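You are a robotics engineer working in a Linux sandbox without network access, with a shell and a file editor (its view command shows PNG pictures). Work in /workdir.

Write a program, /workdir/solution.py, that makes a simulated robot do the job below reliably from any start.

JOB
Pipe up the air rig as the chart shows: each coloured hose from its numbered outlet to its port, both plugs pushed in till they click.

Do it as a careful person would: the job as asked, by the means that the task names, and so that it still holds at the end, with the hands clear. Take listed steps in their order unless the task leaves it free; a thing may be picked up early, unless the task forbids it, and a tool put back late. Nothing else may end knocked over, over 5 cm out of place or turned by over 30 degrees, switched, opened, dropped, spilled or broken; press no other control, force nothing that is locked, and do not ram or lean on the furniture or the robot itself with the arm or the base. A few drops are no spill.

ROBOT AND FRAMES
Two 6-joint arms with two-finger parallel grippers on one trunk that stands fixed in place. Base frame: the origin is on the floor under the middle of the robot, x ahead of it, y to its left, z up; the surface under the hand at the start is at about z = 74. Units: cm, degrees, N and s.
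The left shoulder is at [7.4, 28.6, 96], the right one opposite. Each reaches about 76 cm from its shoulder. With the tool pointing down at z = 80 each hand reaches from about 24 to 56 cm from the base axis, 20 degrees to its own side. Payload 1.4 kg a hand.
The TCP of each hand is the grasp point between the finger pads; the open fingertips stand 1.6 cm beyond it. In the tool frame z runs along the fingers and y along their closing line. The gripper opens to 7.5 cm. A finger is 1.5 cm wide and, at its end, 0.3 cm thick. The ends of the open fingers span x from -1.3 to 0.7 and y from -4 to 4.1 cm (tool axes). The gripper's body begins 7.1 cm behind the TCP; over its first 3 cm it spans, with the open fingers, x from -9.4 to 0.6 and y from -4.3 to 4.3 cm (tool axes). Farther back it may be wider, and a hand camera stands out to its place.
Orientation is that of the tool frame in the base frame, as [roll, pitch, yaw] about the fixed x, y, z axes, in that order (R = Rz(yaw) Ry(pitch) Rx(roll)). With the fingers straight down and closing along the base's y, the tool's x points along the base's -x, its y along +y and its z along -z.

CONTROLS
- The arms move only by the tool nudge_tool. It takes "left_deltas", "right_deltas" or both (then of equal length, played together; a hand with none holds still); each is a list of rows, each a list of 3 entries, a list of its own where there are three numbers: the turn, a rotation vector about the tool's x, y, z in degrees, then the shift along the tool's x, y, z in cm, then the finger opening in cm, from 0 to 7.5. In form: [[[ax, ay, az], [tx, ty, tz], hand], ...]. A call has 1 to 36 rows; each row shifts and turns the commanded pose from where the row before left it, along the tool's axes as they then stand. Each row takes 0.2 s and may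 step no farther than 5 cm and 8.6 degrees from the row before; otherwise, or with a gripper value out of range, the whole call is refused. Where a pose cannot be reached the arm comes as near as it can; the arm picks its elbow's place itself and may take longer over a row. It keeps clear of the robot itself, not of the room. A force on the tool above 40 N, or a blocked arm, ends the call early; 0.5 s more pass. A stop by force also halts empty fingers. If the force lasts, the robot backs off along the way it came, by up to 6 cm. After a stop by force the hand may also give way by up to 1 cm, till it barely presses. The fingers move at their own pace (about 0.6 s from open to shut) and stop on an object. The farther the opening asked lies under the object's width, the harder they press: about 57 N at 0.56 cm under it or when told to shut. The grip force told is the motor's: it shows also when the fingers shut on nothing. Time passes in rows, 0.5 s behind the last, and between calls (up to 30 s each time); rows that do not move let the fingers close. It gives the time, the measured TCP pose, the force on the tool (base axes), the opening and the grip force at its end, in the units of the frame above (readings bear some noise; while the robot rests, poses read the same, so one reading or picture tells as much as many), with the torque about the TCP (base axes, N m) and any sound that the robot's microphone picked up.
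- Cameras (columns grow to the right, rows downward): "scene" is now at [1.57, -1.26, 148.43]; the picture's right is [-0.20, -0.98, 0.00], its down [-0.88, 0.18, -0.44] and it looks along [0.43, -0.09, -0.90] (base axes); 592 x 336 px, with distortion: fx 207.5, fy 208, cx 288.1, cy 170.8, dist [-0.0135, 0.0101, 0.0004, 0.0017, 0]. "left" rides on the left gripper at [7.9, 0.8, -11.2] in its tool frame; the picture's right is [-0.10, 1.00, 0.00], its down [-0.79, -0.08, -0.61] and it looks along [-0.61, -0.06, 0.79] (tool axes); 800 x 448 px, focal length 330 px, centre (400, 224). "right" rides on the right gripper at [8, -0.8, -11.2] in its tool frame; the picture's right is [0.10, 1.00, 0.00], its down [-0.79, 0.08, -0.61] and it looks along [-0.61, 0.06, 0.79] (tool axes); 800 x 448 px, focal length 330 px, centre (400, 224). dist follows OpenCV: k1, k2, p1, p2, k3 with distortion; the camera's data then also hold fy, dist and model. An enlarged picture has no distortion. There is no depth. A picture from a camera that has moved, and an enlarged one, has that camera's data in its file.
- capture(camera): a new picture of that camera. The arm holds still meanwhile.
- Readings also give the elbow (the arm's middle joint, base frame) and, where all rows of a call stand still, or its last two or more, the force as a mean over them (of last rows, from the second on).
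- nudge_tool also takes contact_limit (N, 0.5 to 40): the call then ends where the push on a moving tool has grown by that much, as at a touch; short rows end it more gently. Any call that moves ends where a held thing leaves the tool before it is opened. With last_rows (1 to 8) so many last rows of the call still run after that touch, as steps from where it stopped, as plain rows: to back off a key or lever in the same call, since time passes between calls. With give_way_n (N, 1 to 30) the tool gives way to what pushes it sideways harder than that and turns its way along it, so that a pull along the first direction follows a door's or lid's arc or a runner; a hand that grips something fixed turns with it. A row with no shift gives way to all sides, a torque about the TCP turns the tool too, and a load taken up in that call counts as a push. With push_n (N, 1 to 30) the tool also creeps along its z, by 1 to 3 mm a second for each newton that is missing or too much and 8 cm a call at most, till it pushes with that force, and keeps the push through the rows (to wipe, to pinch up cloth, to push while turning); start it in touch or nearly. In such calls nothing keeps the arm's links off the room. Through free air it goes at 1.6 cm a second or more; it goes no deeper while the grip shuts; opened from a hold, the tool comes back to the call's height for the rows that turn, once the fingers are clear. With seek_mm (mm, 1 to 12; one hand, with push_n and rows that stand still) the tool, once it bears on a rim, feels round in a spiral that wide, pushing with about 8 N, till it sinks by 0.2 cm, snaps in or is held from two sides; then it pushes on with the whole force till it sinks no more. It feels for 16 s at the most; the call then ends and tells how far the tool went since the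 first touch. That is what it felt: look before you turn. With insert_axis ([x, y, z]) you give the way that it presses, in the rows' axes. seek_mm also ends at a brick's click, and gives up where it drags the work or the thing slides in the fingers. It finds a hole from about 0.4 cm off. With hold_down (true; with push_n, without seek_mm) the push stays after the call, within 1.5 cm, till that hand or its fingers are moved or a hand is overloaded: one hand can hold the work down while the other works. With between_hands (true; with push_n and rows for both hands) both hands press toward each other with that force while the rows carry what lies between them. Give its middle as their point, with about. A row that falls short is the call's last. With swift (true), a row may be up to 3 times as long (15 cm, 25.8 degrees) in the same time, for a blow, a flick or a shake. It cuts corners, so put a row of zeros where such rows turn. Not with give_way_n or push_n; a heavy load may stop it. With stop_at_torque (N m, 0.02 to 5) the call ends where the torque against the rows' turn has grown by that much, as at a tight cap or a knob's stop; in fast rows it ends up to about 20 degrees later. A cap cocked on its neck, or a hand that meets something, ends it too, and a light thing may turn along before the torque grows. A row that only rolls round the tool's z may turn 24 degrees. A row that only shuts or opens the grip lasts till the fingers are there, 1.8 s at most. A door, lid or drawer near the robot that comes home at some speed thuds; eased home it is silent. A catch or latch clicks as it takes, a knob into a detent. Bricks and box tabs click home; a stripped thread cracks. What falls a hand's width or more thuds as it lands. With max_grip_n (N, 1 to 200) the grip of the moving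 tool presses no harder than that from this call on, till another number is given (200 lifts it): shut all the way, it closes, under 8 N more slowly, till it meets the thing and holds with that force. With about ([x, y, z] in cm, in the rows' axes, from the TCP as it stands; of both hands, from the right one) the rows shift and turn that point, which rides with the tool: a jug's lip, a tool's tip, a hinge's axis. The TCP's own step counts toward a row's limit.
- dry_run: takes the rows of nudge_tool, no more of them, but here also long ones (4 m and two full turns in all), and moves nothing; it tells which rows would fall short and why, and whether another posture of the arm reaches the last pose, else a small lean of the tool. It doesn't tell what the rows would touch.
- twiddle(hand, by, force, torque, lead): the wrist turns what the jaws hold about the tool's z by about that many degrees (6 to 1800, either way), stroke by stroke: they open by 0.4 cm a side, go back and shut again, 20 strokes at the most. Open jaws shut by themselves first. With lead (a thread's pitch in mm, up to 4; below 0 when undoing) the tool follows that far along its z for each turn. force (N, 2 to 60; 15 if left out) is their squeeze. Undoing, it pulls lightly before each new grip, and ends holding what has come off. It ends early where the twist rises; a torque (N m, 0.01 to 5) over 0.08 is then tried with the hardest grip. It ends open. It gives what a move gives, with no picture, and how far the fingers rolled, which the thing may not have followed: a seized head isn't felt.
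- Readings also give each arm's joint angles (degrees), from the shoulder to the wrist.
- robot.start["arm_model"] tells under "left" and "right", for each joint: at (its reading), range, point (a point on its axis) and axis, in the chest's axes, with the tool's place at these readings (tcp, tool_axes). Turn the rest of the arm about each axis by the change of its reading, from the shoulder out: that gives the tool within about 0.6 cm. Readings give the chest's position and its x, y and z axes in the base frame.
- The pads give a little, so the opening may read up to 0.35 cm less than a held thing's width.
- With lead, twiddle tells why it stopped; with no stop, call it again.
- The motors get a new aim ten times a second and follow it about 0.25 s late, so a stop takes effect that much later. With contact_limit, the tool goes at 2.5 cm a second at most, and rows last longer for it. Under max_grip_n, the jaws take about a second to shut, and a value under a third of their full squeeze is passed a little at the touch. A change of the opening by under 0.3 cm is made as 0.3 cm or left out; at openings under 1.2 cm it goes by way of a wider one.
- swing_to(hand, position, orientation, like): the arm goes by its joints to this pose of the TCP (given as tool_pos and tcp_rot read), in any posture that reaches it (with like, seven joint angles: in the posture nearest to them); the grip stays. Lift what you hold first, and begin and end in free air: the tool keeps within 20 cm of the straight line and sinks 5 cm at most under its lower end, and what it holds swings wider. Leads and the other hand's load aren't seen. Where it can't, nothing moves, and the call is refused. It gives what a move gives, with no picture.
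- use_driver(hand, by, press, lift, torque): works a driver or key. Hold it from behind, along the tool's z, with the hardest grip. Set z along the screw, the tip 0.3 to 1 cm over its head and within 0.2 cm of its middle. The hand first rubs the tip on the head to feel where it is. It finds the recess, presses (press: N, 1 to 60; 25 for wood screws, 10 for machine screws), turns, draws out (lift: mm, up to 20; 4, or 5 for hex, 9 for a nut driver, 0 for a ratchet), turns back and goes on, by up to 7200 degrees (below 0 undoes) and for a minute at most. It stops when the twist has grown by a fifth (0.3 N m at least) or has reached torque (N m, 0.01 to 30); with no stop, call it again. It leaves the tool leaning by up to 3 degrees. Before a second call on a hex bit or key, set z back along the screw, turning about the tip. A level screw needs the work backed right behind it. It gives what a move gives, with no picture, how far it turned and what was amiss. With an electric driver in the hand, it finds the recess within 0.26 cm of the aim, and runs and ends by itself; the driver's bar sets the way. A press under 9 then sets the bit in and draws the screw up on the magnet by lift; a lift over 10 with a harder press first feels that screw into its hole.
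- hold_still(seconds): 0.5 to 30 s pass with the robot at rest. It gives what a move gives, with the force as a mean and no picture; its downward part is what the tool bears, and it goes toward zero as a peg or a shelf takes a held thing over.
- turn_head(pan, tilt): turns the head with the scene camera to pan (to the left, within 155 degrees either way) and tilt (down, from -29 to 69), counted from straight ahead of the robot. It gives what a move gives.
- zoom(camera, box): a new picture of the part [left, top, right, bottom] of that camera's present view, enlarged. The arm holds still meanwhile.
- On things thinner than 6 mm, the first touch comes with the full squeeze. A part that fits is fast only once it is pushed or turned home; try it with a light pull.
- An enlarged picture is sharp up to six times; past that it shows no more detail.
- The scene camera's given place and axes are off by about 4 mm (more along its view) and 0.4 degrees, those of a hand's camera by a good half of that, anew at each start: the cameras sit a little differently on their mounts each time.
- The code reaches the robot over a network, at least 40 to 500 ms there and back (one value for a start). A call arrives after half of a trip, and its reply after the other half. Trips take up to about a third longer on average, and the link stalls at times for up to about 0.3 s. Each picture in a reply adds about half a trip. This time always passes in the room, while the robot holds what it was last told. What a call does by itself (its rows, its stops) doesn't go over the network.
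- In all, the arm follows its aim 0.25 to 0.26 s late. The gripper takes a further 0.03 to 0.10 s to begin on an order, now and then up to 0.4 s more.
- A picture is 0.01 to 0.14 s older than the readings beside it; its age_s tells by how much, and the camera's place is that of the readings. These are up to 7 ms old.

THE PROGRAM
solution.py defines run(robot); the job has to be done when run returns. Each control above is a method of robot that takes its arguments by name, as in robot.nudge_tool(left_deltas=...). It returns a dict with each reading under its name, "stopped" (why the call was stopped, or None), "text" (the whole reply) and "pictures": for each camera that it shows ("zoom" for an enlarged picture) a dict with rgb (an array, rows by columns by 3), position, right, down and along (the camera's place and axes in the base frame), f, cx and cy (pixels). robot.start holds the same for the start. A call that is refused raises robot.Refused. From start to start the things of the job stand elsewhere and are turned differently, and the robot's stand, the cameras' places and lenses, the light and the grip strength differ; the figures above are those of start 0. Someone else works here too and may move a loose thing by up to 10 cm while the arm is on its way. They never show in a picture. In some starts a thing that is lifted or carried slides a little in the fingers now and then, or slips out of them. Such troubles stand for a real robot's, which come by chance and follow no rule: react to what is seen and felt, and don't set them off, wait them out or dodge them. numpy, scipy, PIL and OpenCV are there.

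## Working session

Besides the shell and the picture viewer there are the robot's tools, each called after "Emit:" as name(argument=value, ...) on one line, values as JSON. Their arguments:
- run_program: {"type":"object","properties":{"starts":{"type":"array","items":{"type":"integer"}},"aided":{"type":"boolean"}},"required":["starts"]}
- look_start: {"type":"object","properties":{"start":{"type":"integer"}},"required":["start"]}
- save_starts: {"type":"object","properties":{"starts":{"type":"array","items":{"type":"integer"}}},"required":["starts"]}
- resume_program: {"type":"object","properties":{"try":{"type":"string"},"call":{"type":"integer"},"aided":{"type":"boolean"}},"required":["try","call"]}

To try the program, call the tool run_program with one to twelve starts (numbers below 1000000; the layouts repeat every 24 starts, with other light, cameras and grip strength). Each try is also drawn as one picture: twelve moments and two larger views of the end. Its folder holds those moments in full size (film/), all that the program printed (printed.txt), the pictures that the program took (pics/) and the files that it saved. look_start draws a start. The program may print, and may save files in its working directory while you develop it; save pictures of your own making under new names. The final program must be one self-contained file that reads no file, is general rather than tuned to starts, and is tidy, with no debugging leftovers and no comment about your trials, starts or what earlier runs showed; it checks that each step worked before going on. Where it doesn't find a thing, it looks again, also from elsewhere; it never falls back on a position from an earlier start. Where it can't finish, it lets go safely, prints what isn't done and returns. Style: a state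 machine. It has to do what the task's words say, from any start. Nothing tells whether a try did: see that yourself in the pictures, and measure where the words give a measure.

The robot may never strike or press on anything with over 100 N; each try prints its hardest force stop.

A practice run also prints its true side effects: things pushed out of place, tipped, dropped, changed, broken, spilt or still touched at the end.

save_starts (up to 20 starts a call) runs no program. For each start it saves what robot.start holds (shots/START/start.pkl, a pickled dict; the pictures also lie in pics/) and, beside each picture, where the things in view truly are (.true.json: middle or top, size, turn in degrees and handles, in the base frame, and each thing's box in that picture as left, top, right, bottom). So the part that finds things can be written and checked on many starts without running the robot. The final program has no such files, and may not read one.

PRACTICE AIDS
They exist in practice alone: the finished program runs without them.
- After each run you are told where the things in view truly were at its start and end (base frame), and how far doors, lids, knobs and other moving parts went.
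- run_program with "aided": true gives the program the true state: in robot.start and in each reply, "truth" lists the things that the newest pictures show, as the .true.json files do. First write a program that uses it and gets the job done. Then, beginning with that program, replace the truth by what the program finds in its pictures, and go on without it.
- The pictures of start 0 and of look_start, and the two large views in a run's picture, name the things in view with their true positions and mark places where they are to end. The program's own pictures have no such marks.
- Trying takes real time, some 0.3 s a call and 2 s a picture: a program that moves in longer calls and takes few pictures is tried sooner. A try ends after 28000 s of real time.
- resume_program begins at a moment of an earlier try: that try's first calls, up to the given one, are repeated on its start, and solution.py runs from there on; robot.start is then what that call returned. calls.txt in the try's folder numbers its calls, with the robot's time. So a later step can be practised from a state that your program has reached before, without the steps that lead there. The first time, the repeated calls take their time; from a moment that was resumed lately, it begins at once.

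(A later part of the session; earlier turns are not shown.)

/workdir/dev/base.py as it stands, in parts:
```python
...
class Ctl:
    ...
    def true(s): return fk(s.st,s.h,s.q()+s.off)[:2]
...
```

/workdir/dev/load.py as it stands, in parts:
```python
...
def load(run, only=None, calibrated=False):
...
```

```bash
cd /workdir && cat src/20_rig.py src/30_plug.py
```

```text
# ---------------------------------------------------------------- the rig

class Rig:
    """The rig's place, and the calibration of both arms on the blue rings of its sockets."""
    SOCKETS = {"LID UP": 18.2, "LID DOWN": 13.2, "1": 7.6, "2": 3.8, "3": 0.0, "4": -3.8, "5": -7.6,
               "CLAMP SHUT": -13.8, "SWING OVER": -20.4, "SWING HOME": -25.4}  # leftward from outlet 3
    HEIGHT = TABLE + 3.55
    # how far an arm may be off: its joints, its camera's turn and shift, its base
    PRIOR = np.r_[[0.5, 0.5, 0.5, 2.5, 2.0, 2.5], [0.22] * 3, [0.15, 0.15, 0.45], [0.8, 0.3, 0.2]]
    SLACK = np.array([0.15, 0.08, 0.08, 0.15, 0.15, 0.15])  # and each joint in one picture
    FINGERTIPS = np.array([[0.57, -3.9, 1.27], [0.57, 3.9, 1.27]])  # as measure_fingertips sees them, tool axes

    def __init__(self, arms):
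        self.arms = arms
        self.place = None  # x, y and heading at the ring of outlet 3
        self.sightings = []  # (view, socket names, pixels)
        self.fingertips = []  # (view, pixels)

    @property
    def axes(self):
        """Into the face, to the left and up."""
        return frame(self.place[2])

    def point(self, local):
        return np.array([self.place[0], self.place[1], self.HEIGHT]) + np.asarray(local, float) @ self.axes.T

    def local(self, points):
        return (points - self.point([0, 0, 0])) @ self.axes

    def socket(self, name):
        return self.point([0, self.SOCKETS[name], 0])

    def find(self, view):
        """Adds a view whose rings alone tell which socket is which; says whether they do."""
        pixels = ring_blobs(view)
        names = self.name_rings(view.on_level(pixels, self.HEIGHT)) if len(pixels) >= 6 else {}
        if not names:
            return False
        pixels = pixels[list(names.values())]
        if self.place is None:
            offsets = np.array([self.SOCKETS[name] for name in names])
            x, y, _ = view.on_level(pixels, self.HEIGHT).mean(axis=0)
            self.place = np.array([x, y - offsets.mean(), 0.0])
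        self.sightings.append((view, list(names), pixels))
        self.calibrate()
        self.sightings.pop()
        return self.add(view, reach=1.0)

    def name_rings(self, points):
        """Socket names for ring places, by their spacing; nothing unless one naming is clearly best."""
        offsets = np.array(list(self.SOCKETS.values()))
        namings = {}
        for i, j in itertools.permutations(range(len(points)), 2):
            line = points[i] - points[j]
            length = np.linalg.norm(line)
            if length < 8 or abs(heading_of(line) - 90) > 35:
                continue
            along, beside = (points - points[j]) @ line / length, np.cross(points - points[j], line)[:, 2] / length
            for a, b in itertools.combinations(offsets, 2):
                if 0.75 < length / (a - b) < 1.33:
                    miss = np.hypot(along * (a - b) / length + b - offsets[:, None], beside)
                    pairs = tuple((s, miss[s].argmin()) for s in np.flatnonzero(miss.min(axis=1) < 0.5))
                    namings[pairs] = len(pairs)
        best = max(namings, key=namings.get, default=())
        rival = max((n for pairs, n in namings.items() if len(set(pairs) & set(best)) < 2), default=0)
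        if len(best) < 6 or rival >= len(best):
            return {}
        return {list(self.SOCKETS)[s]: i for s, i in best}

    def add(self, view, names=SOCKETS, reach=0.6):
        """Measures the rings near where they are expected, and calibrates anew."""
        view.place_camera()
        seen = {name: self.measure_ring(view, name, reach) for name in names}
        seen = {name: pixel for name, pixel in seen.items() if pixel is not None}
        if len(seen) < 2:
            return False
        self.sightings.append((view, list(seen), np.array(list(seen.values()))))
        self.calibrate()
        good = [name for name in seen if np.linalg.norm(view.project(self.socket(name)) - seen[name]) < 1.2]
        if len(good) < len(seen):
            self.sightings.pop()
            if len(good) >= 2:
                self.sightings.append((view, good, np.array([seen[name] for name in good])))
            self.calibrate()
        return len(good) >= 2

    def face_patch(self, view, name, half, cell):
        """The picture of the face round a socket as seen from straight ahead, or None."""
        ticks = np.arange(-round(half / cell), round(half / cell) + 1) * cell
        left, up = np.meshgrid(ticks, ticks)
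        pixels = view.project(self.point(np.dstack([0 * left, left + self.SOCKETS[name], up])))
        if not view.holds(pixels[len(ticks) // 2, len(ticks) // 2], 8):
            return None
        return view.sample(pixels)

    def measure_ring(self, view, name, reach):
        """The pixel of a ring's middle, or None where it is not plainly seen."""
        cell = 0.04
        sight = self.socket(name) - view.position
        distance = np.linalg.norm(sight)
        if distance > 55 or sight @ self.axes[:, 0] < 0.45 * distance:
            return None
        patch = self.face_patch(view, name, 1.2 + reach, cell)
        if patch is None:
            return None
        radius = np.hypot(*np.mgrid[-30:31, -30:31]) * cell
        blur = 0.9 * distance / view.f / cell
        ring = cv2.GaussianBlur(np.float32((radius > 0.75) & (radius < 1.0)), (0, 0), blur)
        score = cv2.matchTemplate(np.clip(blueness(patch), 0, 0.4), ring, cv2.TM_CCOEFF_NORMED)
        peak = peak_of(score)
        if peak is None or score.max() < 0.75:
            return None
        left, up = (peak - (len(score) - 1) / 2) * cell
        return view.project(self.point([0, left + self.SOCKETS[name], up]))

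    def measure_fingertips(self, views):
        """Finds the open fingers' ends in views of one camera; they tell how it sits on the hand."""
        view = views[0]
        light = np.percentile([other.colours.max(axis=2) for other in views], 70, axis=0).astype(np.float32)
        pixels = []
        for pixel in np.int32(view.project(view.tool[0] + self.FINGERTIPS @ view.tool[1].T)):
            (left, top), (right, bottom) = pixel - 28, pixel + 28
            window = cv2.resize(light[top:bottom, left:right], None, fx=4, fy=4, interpolation=cv2.INTER_CUBIC)
            dark, bright = np.percentile(window, [3, 70])
            _, blobs, stats, _ = cv2.connectedComponentsWithStats(np.uint8(window < (dark + bright) / 2))
            finger = np.argwhere(blobs == 1 + stats[1:, cv2.CC_STAT_AREA].argmax())
            if dark > 0.6 * bright or finger[0, 0] == 0:
                return False
            pixels.append((finger[:960, ::-1].mean(axis=0) + 0.5) / 4 - 0.5 + [left, top])
        self.fingertips.append((view, np.array(pixels)))
        return True

    def calibrate(self):
        """Fits the rig's place and the errors of both arms to all the rings and fingertips seen."""
        arms = list(self.arms.values())
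        prior = np.r_[self.PRIOR, self.PRIOR, 100.0, 100.0, 10.0]
        for _ in range(4):
            state = np.concatenate([np.r_[arm.offset, arm.mount, arm.base] for arm in arms] + [self.place])
            normal = np.diag(prior ** -2.0)
            pull = -normal @ np.r_[state[:30], 0, 0, state[32]]
            for view, pixels in self.fingertips:
                view.place_camera()
                points = view.tool[0] + self.FINGERTIPS @ view.tool[1].T
                slopes = np.zeros((4, 33))
                slopes[:, 15 * arms.index(view.arm) + 6:][:, :6] = view.slopes(points)[0][:, 6:12]
                normal += slopes.T @ slopes / 0.7 ** 2
                pull += slopes.T @ (pixels - view.project(points)).ravel() / 0.7 ** 2
            for view, names, pixels in self.sightings:
                points = np.array([self.socket(name) for name in names])
                view.slack = np.zeros(6)
                view.place_camera()
                miss = (pixels - view.project(points)).ravel()
                by_arm, by_point = view.slopes(points)
                slopes = np.zeros((len(miss), 33))
                slopes[:, 15 * arms.index(view.arm):][:, :15] = by_arm
                slopes[:, 30:32] = by_point[:, :, :2].reshape(-1, 2)
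                swing = np.cross(UP, points - self.point([0, 0, 0])) * np.pi / 180
                slopes[:, 32] = np.einsum("nij,nj->ni", by_point, swing).ravel()
                by_slack = by_arm[:, :6] * self.SLACK
                loose = by_slack @ by_slack.T
                noise = np.full(len(miss), 0.25 ** 2)
                left_over = noise * np.linalg.solve(loose + np.diag(noise), miss)
                weight = np.linalg.inv(loose + np.diag(noise + left_over ** 2))
                normal += slopes.T @ weight @ slopes
                pull += slopes.T @ weight @ miss
                view.slack = self.SLACK * (by_slack.T @ weight @ miss)
            change = np.linalg.solve(normal, pull)
            state += change
            for arm, errors in zip(arms, state[:30].reshape(2, 15)):
                arm.offset, arm.mount, arm.base = np.split(errors, [6, 12])
            self.place = state[30:]
            if np.abs(change).max() < 0.02:
                break
        for view, _, _ in self.sightings:
            view.place_camera()


def blueness(rgb):
    return (rgb[..., 2] - rgb[..., 0]) / (rgb[..., 2] + rgb[..., 0] + 0.1)


def peak_of(score):
    """The column and row of a map's highest point, or None where that is at its edge."""
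    row, column = np.unravel_index(score.argmax(), score.shape)
    if not (0 < row < score.shape[0] - 1 and 0 < column < score.shape[1] - 1):
        return None
    lines = score[row, column - 1:column + 2], score[row - 1:row + 2, column]
    return np.array([column, row]) + [(a - c) / (2 * (a - 2 * b + c) - 1e-9) for a, b, c in lines]


def ring_blobs(view):
    """The pixels of all blue rings in a picture."""
    blue = cv2.resize(blueness(view.colours), None, fx=3, fy=3, interpolation=cv2.INTER_CUBIC)
    found = []
    for threshold in (0.08, 0.13, 0.19):
        contours, nesting = cv2.findContours(np.uint8(blue > threshold), cv2.RETR_CCOMP, cv2.CHAIN_APPROX_NONE)
        for index, inner in enumerate(contours):
            parent = nesting[0][index][3]
            if parent < 0 or len(inner) < 20:
                continue
            outer = contours[parent]
            middle, size, _ = cv2.fitEllipse(outer)
            pixel = (np.array(middle) + 0.5) / 3 - 0.5
            area = cv2.contourArea(outer)
            if (abs(area / (np.pi / 4 * size[0] * size[1] + 1) - 1) < 0.05 and cv2.contourArea(inner) > 0.15 * area
                    and all(np.linalg.norm(pixel - other) > 4 for other in found)):
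                found.append(pixel)
    return np.array(found).reshape(-1, 2)


# ---------------------------------------------------------------- plugs

COLOURS = ("blue", "red", "yellow", "black", "green")
HOSE_RADIUS = 0.25
SLEEVE_RADIUS = 0.65
TIP = 3.03  # from the sleeve's middle to the tip of the nose
TAIL = 1.92  # and to where the hose begins


def tint(rgb, colour):
    """How much each pixel has of a hose colour, however bright the light; for black, how dark it is."""
    red, green, blue = np.moveaxis(np.log(rgb + np.float32(0.03)), -1, 0)
    if colour == "red":
        return red - green - 0.5 * np.abs(green - blue)
    if colour == "green":
        return green - np.maximum(red, blue)
    if colour == "blue":
        return blue - red
    if colour == "yellow":
        return np.minimum(red, green) - blue - 0.1
    return -np.maximum(np.maximum(red, green), blue)


def plug_part(sides, *rings):
    """The corners of a convex part of the plug, from (place along the axis, radius) of its rings."""
    angles = (np.arange(sides) + 0.5) * 2 * np.pi / sides
    return np.vstack([np.c_[np.full(sides, x), r * np.cos(angles), r * np.sin(angles)] for x, r in rings])


PLUG_PARTS = [  # from the hose to the nose: corners, and whether it has the hose's colour
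    (plug_part(12, (-TAIL - 1.0, HOSE_RADIUS), (-TAIL - 0.02, HOSE_RADIUS)), True),
    (plug_part(16, (-TAIL - 0.02, 0.34), (-TAIL, 0.34)), True),
    (plug_part(16, (-TAIL, 0.36), (-1.13, 0.47)), False),
    (plug_part(8, (-1.13, 0.704), (1.13, 0.704)), True),
    (plug_part(16, (1.13, 0.61), (1.63, 0.61)), False),
    (plug_part(16, (1.63, 0.3), (TIP - 0.2, 0.3), (TIP, 0.2)), False),
]


class Plug:
    """A plug's colour and pose: the middle of its sleeve, and axes with x toward the nose."""

    def __init__(self, colour, place, axes, score=0.0):
        self.colour, self.place, self.axes, self.score = colour, place, axes, score

    @property
    def heading(self):
        return heading_of(self.axes[:, 0])

    def point(self, along):
        return self.place + along * self.axes[:, 0]

    def outline(self, view, spacing=0.14):
        """Points on the plug's edges that a view shows (plug axes), the edges' directions, and their kind:
        1 where the hose's colour lies inside the edge, -1 where it lies outside, 0 between greys."""
        camera = (view.position - self.place) @ self.axes
        parts = sorted(PLUG_PARTS, key=lambda part: max(part[0][:, 0].min() - camera[0], camera[0] - part[0][:, 0].max()))
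        hulls = []
        for corners, _ in parts:
            pixels = view.project(self.place + corners @ self.axes.T)
            order = cv2.convexHull(np.float32(pixels), returnPoints=False)[:, 0]
            hulls.append((corners[order], pixels[order]))
        scale = view.f / np.linalg.norm(camera)
        found = []
        for k, (corners, pixels) in enumerate(hulls):
            lengths = np.linalg.norm(np.roll(pixels, -1, axis=0) - pixels, axis=1)
            marks = np.arange(spacing / 2, lengths.sum() / scale, spacing) * scale
            side = np.searchsorted(np.cumsum(lengths), marks)
            ways = (np.roll(corners, -1, axis=0) - corners)[side]
            points = corners[side] + ways * (1 - (np.cumsum(lengths)[side] - marks) / lengths[side])[:, None]
            spots = view.project(self.place + points @ self.axes.T)
            within = [depth_inside(other, spots) / scale for _, other in hulls]
            shown = points[:, 0] > -TAIL - 0.95
            for nearer in within[:k]:
                shown &= nearer < -0.03
            behind = np.zeros(len(points))
            for other in range(len(parts) - 1, k, -1):
                behind[within[other] > 0.02] = parts[other][1]
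            kind = parts[k][1] - behind
            shown &= (kind != 0) | (not parts[k][1])
            found.append((points[shown], unit(ways[shown]), kind[shown]))
        return [np.concatenate(column) for column in zip(*found)]


def depth_inside(polygon, spots):
    """How far spots lie inside a convex polygon; below zero outside it."""
    sides = unit(np.roll(polygon, -1, axis=0) - polygon)
    away = spots[:, None] - polygon
    return (sides[:, 0] * away[..., 1] - sides[:, 1] * away[..., 0]).min(axis=1)


class Edges:
    """The edges of a view round a plug, blurred by some length, to hold poses of the plug against."""

    def __init__(self, view, plug, blur):
        self.view = view
        scale = view.f / np.linalg.norm(plug.place - view.position)
        middle = view.project(plug.place)
        self.corner = np.clip(middle - 6 * scale, 0, np.array(view.rgb.shape[1::-1]) - 8).astype(int)
        end = np.maximum(middle + 6 * scale, self.corner + 8).astype(int)
        crop = view.colours[self.corner[1]:end[1], self.corner[0]:end[0]]
        sigma = max(blur * scale, 0.5)
        layers = cv2.GaussianBlur(np.dstack([tint(crop, plug.colour), tint(crop, "black")]), (0, 0), sigma)
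        slopes = [cv2.Sobel(layers, cv2.CV_32F, dx, 1 - dx) for dx in (1, 0)]
        self.slopes = np.dstack(slopes) * np.float32(np.hypot(sigma, 0.8) * 2.5 / 8)
        self.points, self.ways, self.kind = plug.outline(view)

    def scores(self, places, axes):
        """How well the outline lies on edges for each of many poses, from 0 to 1."""
        points = places[:, None] + self.points @ axes.transpose(0, 2, 1)
        pixels = self.view.project(points)
        ways = unit(self.view.project(points + 0.1 * self.ways @ axes.transpose(0, 2, 1)) - pixels)
        slopes = self.view.sample(pixels - self.corner, self.slopes)
        inward = slopes[..., 2:] * ways[..., :1] - slopes[..., :2] * ways[..., 1:]
        hue = inward[..., 0] * self.kind
        grey = np.abs(inward[..., 1])
        fits = np.where(self.kind != 0, hue / (np.abs(hue) + 0.3), 0.6 * grey / (grey + 0.15))
        return (fits * self.view.holds(pixels, 1)).sum(axis=1) / np.where(self.kind != 0, 1.0, 0.6).sum()


def fit_plug(views, plug, spread, blurs=(0.2, 0.1, 0.04), draws=150):
    """The pose near a plug's that best suits the views. The spread says how far it may lie off:
    along, to the left and up (plug axes), then by turns about the left and the up axis."""
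    random = np.random.default_rng(0)
    spread = np.array(spread, float)
    mean, cover = np.zeros(5), np.diag(spread ** 2 + 1e-10)
    best = plug

    def poses(changes):
        turns = Rotation.from_rotvec(np.c_[0 * changes[:, 0], changes[:, 3:]], degrees=True).as_matrix()
        return plug.place + changes[:, :3] @ plug.axes.T, plug.axes @ turns

    for blur in blurs:
        edges = [Edges(view, best, blur) for view in views]
        for _ in range(4):
            changes = np.vstack([mean, random.multivariate_normal(mean, cover, draws, method="cholesky")])
            scores = np.mean([edge.scores(*poses(changes)) for edge in edges], axis=0)
            ranks = np.argsort(-scores + 0.002 * ((changes / (spread + 1e-5)) ** 2).sum(axis=1))
            elite = changes[ranks[:draws // 8]]
            cover = 0.8 * (elite - mean).T @ (elite - mean) / len(elite) + 0.2 * cover
            mean = elite[:draws // 20].mean(axis=0)
        places, axes = poses(mean[None])
        best = Plug(plug.colour, places[0], axes[0], np.mean([edge.scores(places, axes)[0] for edge in edges]))
        cover = cover + np.diag((0.15 * spread) ** 2) * blur / blurs[0]
    return best
```

```bash
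cd /workdir && cat src/40_bench.py && for f in dev/hook.py dev/load.py dev/t_cal.py dev/t_spot.py dev/exp_survey.py; do echo "### $f"; cat $f; done
```

```text
# ---------------------------------------------------------------- the bench

BARE, OTHER, UNSEEN = 5, 6, 7  # labels beside those of the five colours


def box(xs, ys, zs):
    return np.array(list(itertools.product(xs, ys, zs)), float)


RIG_PARTS = [box((0, 6.6), (-28.8, 21.4), (-3.6, 2.9)), box((0.6, 6.6), (-29.2, 22.6), (2.9, 7.6))]  # rig axes


def gripper_parts(opening):
    """The corners of the gripper's convex parts, in tool axes."""
    parts = [box((-9.6, 0.7), (-4.6, 4.6), (-14.0, -6.6))]
    for side in (-1, 1):
        inner, tip, root = side * opening / 2, side * (opening / 2 + 0.35), side * (opening / 2 + 2.4)
        parts.append(np.vstack([box((-0.7, 0.4), (inner, tip), (1.6,)), box((0.9,), (inner, root), (-6.3,)),
                                box((-6.3,), (inner, root), (-4.7,))]))
        parts.append(box((-9.6, 0.9), (inner, root), (-7.5, -5.4)))
    return parts


def paint(canvas, view, corners, value, margin=0):
    """Fills the outline of a convex body in a picture."""
    if view.depth(corners).max() > 1:
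        front, back = (corners[(view.depth(corners) > 1) == side] for side in (True, False))
        cuts = [a + (b - a) * (view.depth(a) - 1) / (view.depth(a) - view.depth(b)) for a in front for b in back]
        hull = cv2.convexHull(np.int32(np.round(view.project(np.vstack([front] + cuts)))))
        cv2.fillConvexPoly(canvas, hull, value)
        if margin:
            cv2.polylines(canvas, [hull], True, value, 2 * margin)


def label_view(view, rig):
    """Gives each pixel a label: a hose colour's index, BARE bench, something OTHER, or UNSEEN."""
    colours = view.colours
    light = colours.max(axis=2)
    small = cv2.resize(light, None, fx=0.25, fy=0.25, interpolation=cv2.INTER_AREA)
    bench = cv2.morphologyEx(small, cv2.MORPH_CLOSE, cv2.getStructuringElement(cv2.MORPH_ELLIPSE, (17, 17)))
    bench = cv2.resize(cv2.blur(bench, (5, 5)), light.shape[::-1])
    labels = np.full(light.shape, OTHER, np.uint8)
    warmth = cv2.blur(colours[..., 0] - colours[..., 2], (5, 5)) / (light + 0.03)
    labels[(warmth > 0.04) & (light > 0.5 * bench)] = BARE
    labels[light < 0.42 * bench] = COLOURS.index("black")
    for colour, least in (("yellow", 0.4), ("green", 0.2), ("blue", 0.25), ("red", 0.3)):
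        labels[tint(colours, colour) > least] = COLOURS.index(colour)
    for part in RIG_PARTS:
        paint(labels, view, rig.point(part), UNSEEN, 2)
    for part in gripper_parts(view.opening):
        paint(labels, view, view.tool[0] + part @ view.tool[1].T, UNSEEN, 5)
    for arm in rig.arms.values():
        if arm is not view.arm:
            place, axes, _, joints = arm.links(arm.q)
            paint(labels, view, place + box((-10, 10), (-7, 7), (-22, 2.5)) @ axes.T, UNSEEN, 5)
            paint(labels, view, (joints[2:5, None] + box(*[(-5, 5)] * 3)).reshape(-1, 3), UNSEEN, 5)
    rows, columns = np.indices(light.shape)
    ground = view.on_level(np.dstack([columns, rows]), TABLE)
    local = rig.local(ground)
    behind = (local[..., 0] > 3) & (local[..., 1] > -27) & (local[..., 1] < 20)
    far = np.linalg.norm(ground - view.position, axis=2) > 65
    labels[behind | far | (local[..., 0] > 26) | (ground[..., 0] < 14)] = UNSEEN
    return labels


def likeness(view, labels, colour, places, headings):
    """How well the labels suit a plug lying at each of these poses, up to 1."""
    marks = [(-0.8, 0, 1), (0, 0, 1), (0.8, 0, 1), (-0.6, 0.4, 1), (-0.6, -0.4, 1), (0.6, 0.4, 1), (0.6, -0.4, 1),
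             (-2.6, 0, 2), (-3.2, 0, 2), (2.7, 0, -2), (3.6, 0, -2), (-2.7, 0.9, -1), (-2.7, -0.9, -1),
             (0, 1.4, -1), (0, -1.4, -1)]
    along, beside, weight = np.array(marks).T
    ahead = level(headings).T if np.ndim(headings) == 0 else np.array([level(h) for h in headings])
    points = places[:, None] + along[:, None] * ahead[:, None] + beside[:, None] * np.cross(UP, ahead)[:, None]
    mask = cv2.GaussianBlur(np.float32(labels == COLOURS.index(colour)), (0, 0), 1.0)
    return view.sample(view.project(points), mask) @ weight / weight.clip(0).sum()


def spot_plugs(view, labels, colour, height=TABLE + SLEEVE_RADIUS):
    """The plugs of a colour that lie on the bench in a view, the likeliest first."""
    inside = cv2.distanceTransform(np.uint8(labels == COLOURS.index(colour)), cv2.DIST_L2, 5)
    pixels = np.argwhere((inside > 2.5) & (inside >= cv2.dilate(inside, np.ones((5, 5)))))[:, ::-1]
    places = view.on_level(pixels, height)
    widths = (2 * inside[pixels[:, 1], pixels[:, 0]] - 1) * view.depth(places) / view.f
    tried, plugs = [], []
    for k in np.argsort(-widths):
        if not 0.85 < widths[k] < 2.4 or len(tried) > 7 or any(np.linalg.norm(places[k] - p) < 1.3 for p in tried):
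            continue
        tried.append(places[k])
        trials = box((-0.6, -0.3, 0, 0.3, 0.6), (-0.6, -0.3, 0, 0.3, 0.6), range(0, 360, 10))
        spots = places[k] + trials * [1, 1, 0]
        likes = likeness(view, labels, colour, spots, trials[:, 2])
        if likes.max() > 0.5:
            best = likes.argmax()
            plug = fit_plug([view], Plug(colour, spots[best], frame(trials[best, 2])), [0.3, 0.2, 0, 0, 6], (0.15, 0.06), 80)
            plug.like = likes.max()
            plugs.append(plug)
    plugs.sort(key=lambda plug: -plug.score)
    return [p for k, p in enumerate(plugs) if all(np.linalg.norm(p.place - q.place) > 1.1 for q in plugs[:k])]

### dev/hook.py

# ---- dev hook
import pickle, time as _time
np.set_printoptions(precision=2, suppress=True, linewidth=200)
LOG = []
class _Robot:
    def __init__(s, robot):
        s._r = robot; s.start = robot.start; s.Refused = robot.Refused; s.n = 0; s.truth = {}; s.t = 0
    def __getattr__(s, name):
        f = getattr(s._r, name)
        def g(**k):
            r = f(**k); s.n += 1; s.t = r.get('t', s.t)
            if r.get('truth') is not None: s.truth = r['truth']
            return r
        return g
_look = Arm.look
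def look(s, box=None):
    v = _look(s, box)
    LOG.append(dict(n=s.robot.n, side=s.side, box=box, reply={k: x for k, x in s.reply.items() if k not in ('pictures', 'truth', 'text', 'arm_model')},
                    truth=s.robot.truth, offset=s.offset.copy(), mount=s.mount.copy(), base=s.base.copy(), gains=s.gains.copy(), q=s.q.copy(), tag=TAG[0]))
    return v
TAG = ['']
Arm.look = look
_run = run
def run(robot):
    r = _Robot(robot)
    try: _run(r)
    finally:
        pickle.dump(dict(start={k: x for k, x in robot.start.items() if k != 'pictures'}, log=LOG), open('log.pkl', 'wb'))
        print('calls', r.n, 't', r.t, 'cpu', round(_time.process_time(), 1))
### dev/load.py
import glob, json, pickle, sys, numpy as np, cv2
np.set_printoptions(precision=2, suppress=True, linewidth=200)
exec(''.join(open(f).read() for f in sorted(glob.glob('/workdir/src/*.py'))))
from sheet import sheet
class Fake:
    def __init__(s, start): s.start = start
def load(run, only=None, calibrated=False):
    d = pickle.load(open(f'/workdir/runs/{run}/log.pkl', 'rb'))
    arms = {s: Arm(Fake(d['start']), s) for s in SIDES}; views = []
    files = sorted((f[:-4] for f in glob.glob(f'/workdir/runs/{run}/pics/*.png') if '/000_' not in f), key=lambda f: int(f.split('/')[-1].split('_')[0]))
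    if len(files) != len(d['log']): print('!! pictures', len(files), 'log', len(d['log']))
    for i, (l, f) in enumerate(zip(d['log'], files)):
        if only is not None and not only(i, l): continue
        pic = json.load(open(f + '.json'))
        pic['rgb'] = cv2.imread(f + '.png')[:, :, ::-1]
        a = arms[l['side']]; a.read(l['reply'])
        if calibrated: a.offset, a.mount, a.base, a.gains, a.q = l['offset'], l['mount'], l['base'], l['gains'], l['q']
        v = View(a, pic); v.log = l; v.i = i; views.append(v)
    return arms, views
def show(ims, cols=4, labels=None, flip=True, w=1600):
    sheet([im[::-1, ::-1] if flip else im for im in ims], '/workdir/v/a.png', cols, (w // cols, w // cols * ims[0].shape[0] // ims[0].shape[1]), labels)
def true_plugs(views):
    T = {}
    for v in views:
        for t in v.log['truth'] or []:
            if 'plug' in t['name']: T[t['name'], tuple(t['centre'])] = t
    return list(T.values())
def draw_plug(im, v, p, k=1):
    pts, ways, kind = p.outline(v)
    for u, c in zip(v.project(p.place + pts @ p.axes.T), kind):
        cv2.circle(im, tuple(np.int32(((u + 0.5) * k - 0.5) * 16)), 20, {1: (0, 255, 255), -1: (255, 0, 255), 0: (0, 255, 0)}[int(c)], -1, cv2.LINE_AA, 4)
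    return im
def tplug(t):
    A = frame(t['yaw'] + 90); return Plug(t['name'].split()[0], np.array(t['centre']) - 0.6 * A[:, 0] + [0, 0, 0.05], A)
### dev/t_cal.py
from load import *
import time
def calib(run, only=None, quiet=False):
    arms,V=load(run); rig=Rig(arms)
    for s in SIDES:
        W=[v for v in V if v.arm.side==s and v.log['box'] is None][:6]
        W[0].balance()
        for v in W: v.smooth=None
        if not rig.measure_fingertips(W[:5]): print('NO TIPS')
        first=None; info=''
        for v in sorted(W,key=lambda v:-len(ring_blobs(v))):
            v.place_camera()
            if rig.find(v): first=v; break
        if first is None: print(run,s,'NOT FOUND',[len(ring_blobs(v)) for v in W]); continue
        for v in sorted(W,key=lambda v:np.linalg.norm(v.q-first.q))[1:]: rig.add(v,reach=1.5)
        if not quiet: print(run,s,[len(ring_blobs(v)) for v in W],[(v.i,len(n)) for v,n,p in rig.sightings if v.arm.side==s],arms[s].gains)
    for v in V: v.place_camera()
    return arms,V,rig
if __name__=='__main__':
  for run in ['017_start0']+[f'016_start{n}' for n in range(1,13)]:
    t=time.time(); arms,V,rig=calib(run,quiet=True)
    r=np.concatenate([(p-v.project(np.array([rig.socket(k) for k in n]))).ravel() for v,n,p in rig.sightings])
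    T=[tplug(t) for t in true_plugs(V) if t['centre'][2]<74.65]; E=[]
    for v in V[:13]:
        if v.log['box'] is not None: continue
        o=arms['right' if v.arm.side=='left' else 'left']; o.q=o.chain.solve((np.array([27,38*SIDES[o.side],97.]),hand_axes(0,5)))
        lab=label_view(v,rig)
        for c in ('red','blue','yellow','green'):
            for p in spot_plugs(v,lab,c):
                t=min((t for t in T if t.colour==c),key=lambda t:np.linalg.norm(t.place-p.place),default=None)
                if t and p.score>0.45 and np.linalg.norm(t.place-p.place)<3: E.append(np.r_[(p.place-t.place)[:2],wrap(p.heading-t.heading)])
    print(run,'rig',rig.place,'rms %.2f max %.2f'%(r.std(),abs(r).max()),len(rig.sightings),'E',np.mean(E,0),np.std(E,0),*[a.mount[3:] for a in arms.values()])
### dev/t_spot.py
from t_cal import *
PAL=np.array([(0,100,255),(255,0,0),(255,220,0),(0,0,0),(0,170,0),(220,220,200),(255,0,255),(120,120,120)],np.uint8)
if __name__=='__main__':
  ims=[]
  for run,idx in (('016_start1',(2,1)),('016_start7',(9,8)),('016_start12',(2,0))):
    arms,V,rig=calib(run,quiet=True)
    for i in idx:
        v=V[i]; o=arms['right' if v.arm.side=='left' else 'left']; o.q=o.chain.solve((np.array([27,38*SIDES[o.side],97.]),hand_axes(0,5)))
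        t=time.time(); lab=label_view(v,rig); im=np.uint8(PAL[lab]*0.6+v.rgb*0.4); t1=time.time()
        for c in COLOURS:
            for p in spot_plugs(v,lab,c):
                draw_plug(im,v,p); print(c,'%.2f/%.2f'%(p.score,p.like),end='; ')
        print(t1-t,time.time()-t1); ims.append(im)
  show(ims,2)
### dev/exp_survey.py
def run(robot):
    arms = {s: Arm(robot, s) for s in SIDES}
    P = lambda x, y, z, h, t: (np.array([x, y, z], float), hand_axes(h, t))
    for s, k in SIDES.items(): arms[s].move(P(27, 38*k, 97, 0, 5), opening=7.5)
    for s, k in SIDES.items():
        a = arms[s]
        for p in (P(42, 38*k, 94, 0, 10), P(42, 18*k, 94, 0, 15), P(27, 14*k, 94, 0, 5), P(40, 0, 89, 0, 28), P(38, 20*k, 87, -30*k, 30), P(38, -3*k, 87, 15*k, 25), P(40, 8*k, 100, -8*k, 55)):
            a.move(p); a.look()
        a.move(P(27, 38*k, 97, 0, 5))
        print(s, a.pose[0], a.lag.tolist())
```

View /workdir/start0/pics/000_scene.png

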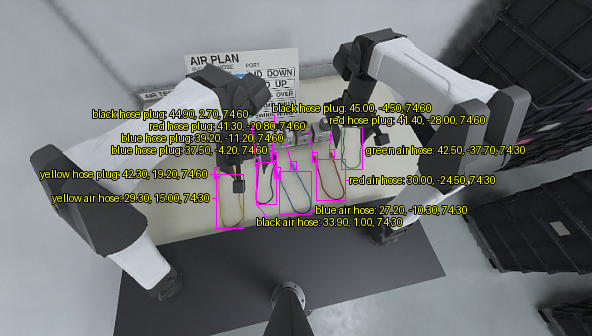

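```bash
cd /workdir/dev && cat sheet.py lay.py && cat ../runs/015_start0/printed.txt | tail -40; ls ../runs/015_start0 ../runs/016_start1; ls ../shots | head -30
```

```text
import sys, pickle, numpy as np, cv2
def sheet(ims, out, cols=2, size=(800,448), labels=None):
    t=[]
    for i,im in enumerate(ims):
        im=cv2.resize(np.ascontiguousarray(im),size,interpolation=cv2.INTER_AREA if im.shape[1]>size[0] else cv2.INTER_CUBIC)
        if labels: cv2.putText(im,str(labels[i]),(4,18),0,0.55,(255,0,255),2)
        t.append(im)
    while len(t)%cols: t.append(np.zeros_like(t[0]))
    cv2.imwrite(out,np.vstack([np.hstack(t[i:i+cols]) for i in range(0,len(t),cols)])[:,:,::-1])
if __name__=='__main__':
    log=pickle.load(open(f'runs/{sys.argv[1]}/log.pkl','rb'))
    idx=[int(a) for a in sys.argv[3:]] or range(len(log))
    cols=int(sys.argv[2])
    ims=[log[i]['pic']['rgb'] if log[i]['cam']=='scene' else log[i]['pic']['rgb'][::-1,::-1] for i in idx]
    w=1600//cols
    sheet(ims,'v/a.png',cols,(w,w*448//800),[f"{i} {log[i]['tag']}" for i in idx])
import json,glob,numpy as np,cv2,pickle
COL=dict(blue=(255,100,0),red=(0,0,255),yellow=(0,200,220),black=(0,0,0),green=(0,160,0))
def things(n):
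    T={}
    for f in glob.glob(f'shots/{n}/pics/*.true.json'):
        for t in json.load(open(f))['things']: T[(t['name'],tuple(t['centre']))]=t
    return list(T.values())
if __name__=='__main__':
  tiles=[]
  for n in range(24):
    im=np.full((260,400,3),255,np.uint8); P=lambda p:(int(200-p[1]*3.5),int(300-p[0]*3.5))
    st=pickle.load(open(f'shots/{n}/start.pkl','rb'))
    for x in range(20,90,10): cv2.line(im,P((x,60)),P((x,-60)),(220,220,220))
    for y in range(-50,60,10): cv2.line(im,P((10,y)),P((90,y)),(220,220,220))
    for t in things(n):
        c=COL.get(t['name'].split()[0],(150,0,150))
        if 'plug' in t['name']:
            a=np.radians(t['yaw']+90); d=np.array([np.cos(a),np.sin(a)])*2.5
            cv2.arrowedLine(im,P(t['centre'][:2]-d),P(t['centre'][:2]+d),c,2,tipLength=0.4)
        elif 'corners' in t: cv2.polylines(im,[np.array([P(p) for p in t['corners']])],True,c,1)
        else: cv2.circle(im,P(t['centre']),4,c,-1); cv2.putText(im,t['name'][:10],P(t['centre']),0,0.35,c)
    cv2.putText(im,str(n),(4,18),0,0.6,(0,0,0),2); cv2.rectangle(im,(0,0),(399,259),(0,0,0))
    tiles.append(im)
    print(n,st['chest position'],st['left_tool_pos'],st['right_tool_pos'],set(t['name'] for t in things(n) if 'hose' not in t['name']))
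  cv2.imwrite('v/a.png',np.vstack([np.hstack(tiles[i:i+4]) for i in range(0,24,4)]))
go [ 30  40 100] -> [29.24 39.98 99.86] [0.29 0.6  1.1 ] None [-5.8, -3.0, -2.7] 7.49 3.4
pre -0.05 0.27 tip [-0.3  -0.1   0.16] rot [-0.18  0.22  0.04] F [-3.3, -0.8, -0.8] [45.6, -18.2, 77.5] -90.0 90 None []
   F1 tip [-0.03 -0.19  0.05] rot [-0.01  0.02 -0.16] F [-6.6, -0.6, 1.8] [45.9, -18.3, 77.5] -90.0 90 None []
   F2 tip [ 0.28 -0.09  0.33] rot [ 0.07 -0.48 -0.2 ] F [-3.2, -0.4, -3.1] [46.2, -18.2, 77.6] -90.0 90 None []
   F3 tip [ 0.35 -0.16  0.21] rot [-0.09 -0.38 -0.1 ] F [-9.0, -2.3, 0.9] [46.2, -18.2, 77.6] -90.0 90 None []
   F4 tip [ 0.48 -0.15  0.26] rot [-0.34 -0.08 -0.16] F [-9.6, -3.2, 1.1] [46.3, -18.2, 77.6] -90.0 90 None []
   F10 4 3 tip [ 0.73 -0.31  0.43] rot [-0.42 -0.58 -0.3 ] F [-14.3, -1.3, -1.7] [46.4, -18.2, 77.6] -90.0 90 None []
        e [ -0.94  -0.8   -3.59 -12.14   2.1   -0.09] 8.747321200160068 [-13.97, -1.8, -1.95] 2.1000000000000014
relax tip [ 0.41 -0.17  0.22] rot [-0.25  0.12 -0.11] F [1.6, 2.9, -0.4] [46.3, -18.2, 77.6] -90.0 90 None []
   F13 4 3 tip [ 0.92 -0.33  0.51] rot [-0.42 -0.98 -0.4 ] F [-17.1, -1.6, -0.7] [46.5, -18.2, 77.6] -90.0 90 None []
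        e [ -1.16  -1.28  -4.27 -15.68   2.81  -0.08] 11.158880388520867 [-16.28, -1.75, -1.17] 2.0
relax tip [ 0.8  -0.1   0.26] rot [-0.18 -0.78 -0.25] F [3.9, 1.8, -1.7] [46.8, -18.2, 77.6] -90.0 91 None []
   F16 6 3 tip [ 1.41 -0.37  0.56] rot [-0.34 -1.78 -0.63] F [-22.4, -2.9, -1.1] [46.9, -18.2, 77.6] -90.0 91 None []
        e [ -1.32  -1.38  -5.94 -18.21   3.38  -0.13] 13.744916652331314 [-21.67, -3.58, -1.51] 2.3999999999999986
relax tip [ 0.96 -0.16  0.22] rot [-0.09 -0.88 -0.39] F [1.0, 1.6, 1.2] [46.9, -18.2, 77.6] -90.0 91 None []
   F19 6 3 tip [ 1.18 -0.18  0.33] rot [-0.09 -1.08 -0.49] F [-0.6, 1.6, -0.5] [47.0, -18.2, 77.6] -90.0 91 stopped in row 9 (right hand): the arm was blocked; the commanded pose is now the measured one []
        e [ -1.88  -1.71  -7.07 -22.5    4.51  -0.51] 0.0 [-27.07, -3.01, -2.02] 2.8999999999999986
   F22 8 3 tip [ 1.42 -0.21  0.3 ] rot [ 0.08 -1.08 -0.49] F [0.3, 1.5, -0.9] [47.2, -18.2, 77.6] -90.0 91 stopped in row 10 (right hand): the force on the tool passed its limit at 40 N (the readings are from after the stop); the commanded pose is now the measured one ['heard: snap']
        e [ -2.03  -2.26  -8.04 -26.01   5.51  -0.52] 0.0 [-31.37, -3.42, -0.25] 2.6000000000000014
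   F25 10 3 tip [ 1.47 -0.21  0.38] rot [ 0.17 -1.08 -0.54] F [-0.4, 1.4, -0.8] [47.2, -18.2, 77.6] -90.0 91 stopped in row 13 (right hand): the arm was blocked (hand on something outside); the commanded pose is now the measured one []
        e [ -2.4   -2.15  -9.44 -29.81   6.28  -0.71] 0.0 [-33.89, -3.12, -3.23] 3.200000000000003
relax tip [ 1.32 -0.2   0.25] rot [ 0.17 -0.78 -0.44] F [-0.5, 0.7, -0.6] [47.2, -18.2, 77.6] -90.0 91 None []
pull -2 tip [ 1.23 -0.15  0.19] rot [ 0.17 -0.58 -0.45] F [2.5, 1.6, 0.6] [47.2, -18.2, 77.6] -90.0 91 None []
pull -4 tip [ 1.15 -0.03  0.15] rot [ 0.34 -0.47 -0.25] F [4.2, 1.5, -0.6] [47.2, -18.2, 77.6] -90.0 91 None []
pull -6 tip [ 1.02 -0.01  0.03] rot [ 0.35 -0.07 -0.16] F [4.0, 0.6, 0.2] [47.2, -18.2, 77.6] -90.0 91 None []
pull -9 tip [ 0.8   0.23 -0.02] rot [0.43 0.23 0.19] F [7.7, 1.2, -0.1] [47.2, -18.2, 77.6] -90.0 91 None []
relax tip [ 1.27 -0.08  0.25] rot [ 0.26 -0.67 -0.3 ] F [2.7, 1.5, -1.2] [47.2, -18.2, 77.6] -90.0 91 None []
open tip [ 1.27 -0.1   0.25] rot [ 0.18 -0.67 -0.25] F [4.8, 0.9, -1.4] [47.2, -18.2, 77.6] -90.0 91 None []
away tip [-0.22 -0.29  5.87] rot [ 0.38 -2.39 -0.36] F [5.9, 0.3, -0.7] [47.2, -18.2, 77.6] -90.0 91 None []
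../runs/015_start0:
calls.txt
film
film.png
log.pkl
pics
printed.txt
solution.py

../runs/016_start1:
calls.txt
film
film.png
log.pkl
pics
printed.txt
solution.py
0
1
10
11
12
13
14
15
16
17
18
19
2
20
21
22
23
3
4
5
6
7
8
9
```

```bash
cd /workdir && sed -n '/^def run/,$p' runs/015_start0/solution.py; grep -n "def push" -A32 runs/015_start0/solution.py | head -70; python dev/lay.py >/dev/null; python - <<'E'
import json,glob
for f in glob.glob('/workdir/shots/0/pics/*scene*.true.json'):
    for t in json.load(open(f))['things'][:4]: print(t)
E
```

```text
def run(robot):
    d = Dev(robot); h='right'
    d.go('left', [30, 40, 100], toolR(0, 0))
    c=Ctl(d,h,[-0.5,1.35,-1.04,2.91,-0.25,0.76])
    R=toolR(0,30)
    G=np.array([40.65,-20.8,74.65])-R@[-0.2,0,0.9]
    c.goto(G+[0,0,5],R,3.0); d.cap(h,tag='above')
    c.goto(G+[0,0,1],R,3.0)
    c.goto(G,R,3.0)
    r=c.cmd(c.cp,c.cR,0,still=4)
    c.goto(G+[0,0,4],R,0)
    S=np.array([48.5,-18.2,77.5]); T=S-[3.15,0,0]-R@[-0.2,0,0.9]; tipl=R.T@(S-T)
    c.goto(T-[1.5,0,0],R,0,n=3)
    def show(tag):
        p,R1=c.true(); t=[t for t in d.r['truth'] if t['name']=='red hose plug'][0]
        extra=[l for l in d.r['text'].split('\n') if not l.startswith(('left_','right_','chest','head p','t:','stopped','stops','right joints'))]
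        print(tag,'tip',p+R1@tipl-S,'rot',Rot.from_matrix(R1@R.T).as_rotvec(degrees=True),'F',d.r['right_wrist_force'],t['centre'],t['yaw'],t['tilt'],d.r['stopped'],extra)
    def seq(qs,w=0):
        rows=[]
        for q in qs:
            p,R1=fk(c.st,h,q)[:2]; rows+=rows_to(c.cp,c.cR,p,R1,w,step=4.9,ang=8.5); c.cp,c.cR=p,R1
        r=d.nudge(h,rows)
        if r['stopped']: c.cp,c.cR=pose(r,h)
    def press(dy,dz,F,x=0.2,sgn=None):
        q=c.q(); qs=ik(c.st,h,T+[x,dy,dz],R,q+c.off)-c.off
        p1,_,ax,pt=fk(c.st,h,qs); tip=p1+R@[-0.2,0,0.9]
        tau=np.cross(ax,(tip-pt)/100)@[F,0,0]
        return qs,np.degrees(tau/K)
    dy,dz=-0.05,0.27
    c.goto(T+[-0.8,dy,dz],R,0,n=1)
    c.goto(T+[-0.2,dy,dz],R,0,n=7,tol=0.06); show(f'pre {dy} {dz}')
    for F in (1,2,3,4):
        p,_=c.true(); x=max(p[0]-T[0],0)
        qs,ff=press(dy,dz,F,x+0.1); e=qs-c.q(); seq([qs+ff+np.clip(e/0.3,-1,1)*c.lag.mean(0)]*3); show(f'   F{F}')
    for F,nr,ns in ((10,4,3),(13,4,3),(16,6,3),(19,6,3),(22,8,3),(25,10,3)):
        q=c.q(); p,R1=c.true(); t0=d.r['t']
        qs=ik(c.st,h,p+[0.2,0,0],R,q+c.off)-c.off
        _,ff=press(dy,dz,F,p[0]-T[0])
        qc=qs+ff*[1,1,1.15,1,1,1]
        seq([q+(qc-q)*(i+1)/nr for i in range(nr)]+[qc]*ns); show(f'   F{F} {nr} {ns}'); print('        e',qc-c.q(), np.linalg.norm(c.cp-pose(d.r,h)[0]), d.r.get('right_mean force'),d.r['t']-t0)
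        if 'click' in d.r['text']: print(d.r['text'][-300:]); break
        if not d.r['stopped']: q=c.q(); c.cmd(*fk(c.st,h,q)[:2],0); show('relax')
    d.cap(h,[300,130,500,242],tag='pushed')
    q=c.q(); c.cmd(*fk(c.st,h,q)[:2],0); show('relax')
    for F in (-2,-4,-6,-9):
        q=c.q(); p,R1=c.true(); _,ff=press(dy,dz,F,p[0]-T[0]); seq([q+ff]*4); show(f'pull {F}')
    q=c.q(); c.cmd(*fk(c.st,h,q)[:2],0); show('relax')
    c.cmd(c.cp,c.cR,2.5,still=4); show('open')
    d.cap(h,[300,130,500,242],tag='open')
    c.goto(T+[-1,0,5],R,2.5,n=1); d.cap(h,tag='away'); show('away')
    c.goto([38,-24,90],toolR(0,10),7.5,n=1); c.goto([42,-24,84],toolR(70,15),7.5,n=2); d.cap(h); d.cap(h,[300,130,500,242]); d.cap(h,[300,60,500,172]); d.cap(h,[400,130,600,242])
    d.save()
{'name': 'blue air hose', 'centre': [27.2, -10.3, 74.3], 'corners': [[35.3, -4.8, 74.6], [20.0, -9.4, 74.2], [20.9, -13.8, 74.2], [36.9, -11.8, 74.6]], 'top_z': 74.6, 'box': [279, 171, 311, 214]}
{'name': 'blue hose plug', 'centre': [37.5, -4.2, 74.6], 'size': [1.3, 1.3, 5.0], 'yaw': -77.0, 'tilt': 90, 'foot_top_z': [74.0, 75.3], 'box': [274, 167, 280, 178]}
{'name': 'blue hose plug', 'centre': [39.2, -11.2, 74.6], 'size': [1.3, 1.3, 5.0], 'yaw': -77.0, 'tilt': 90, 'foot_top_z': [74.0, 75.3], 'box': [290, 161, 296, 171]}
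{'name': 'red air hose', 'centre': [30.0, -24.5, 74.3], 'corners': [[39.0, -20.8, 74.6], [23.0, -22.7, 74.2], [23.0, -27.2, 74.2], [39.1, -28.0, 74.6]], 'top_z': 74.6, 'box': [316, 159, 345, 200]}
```

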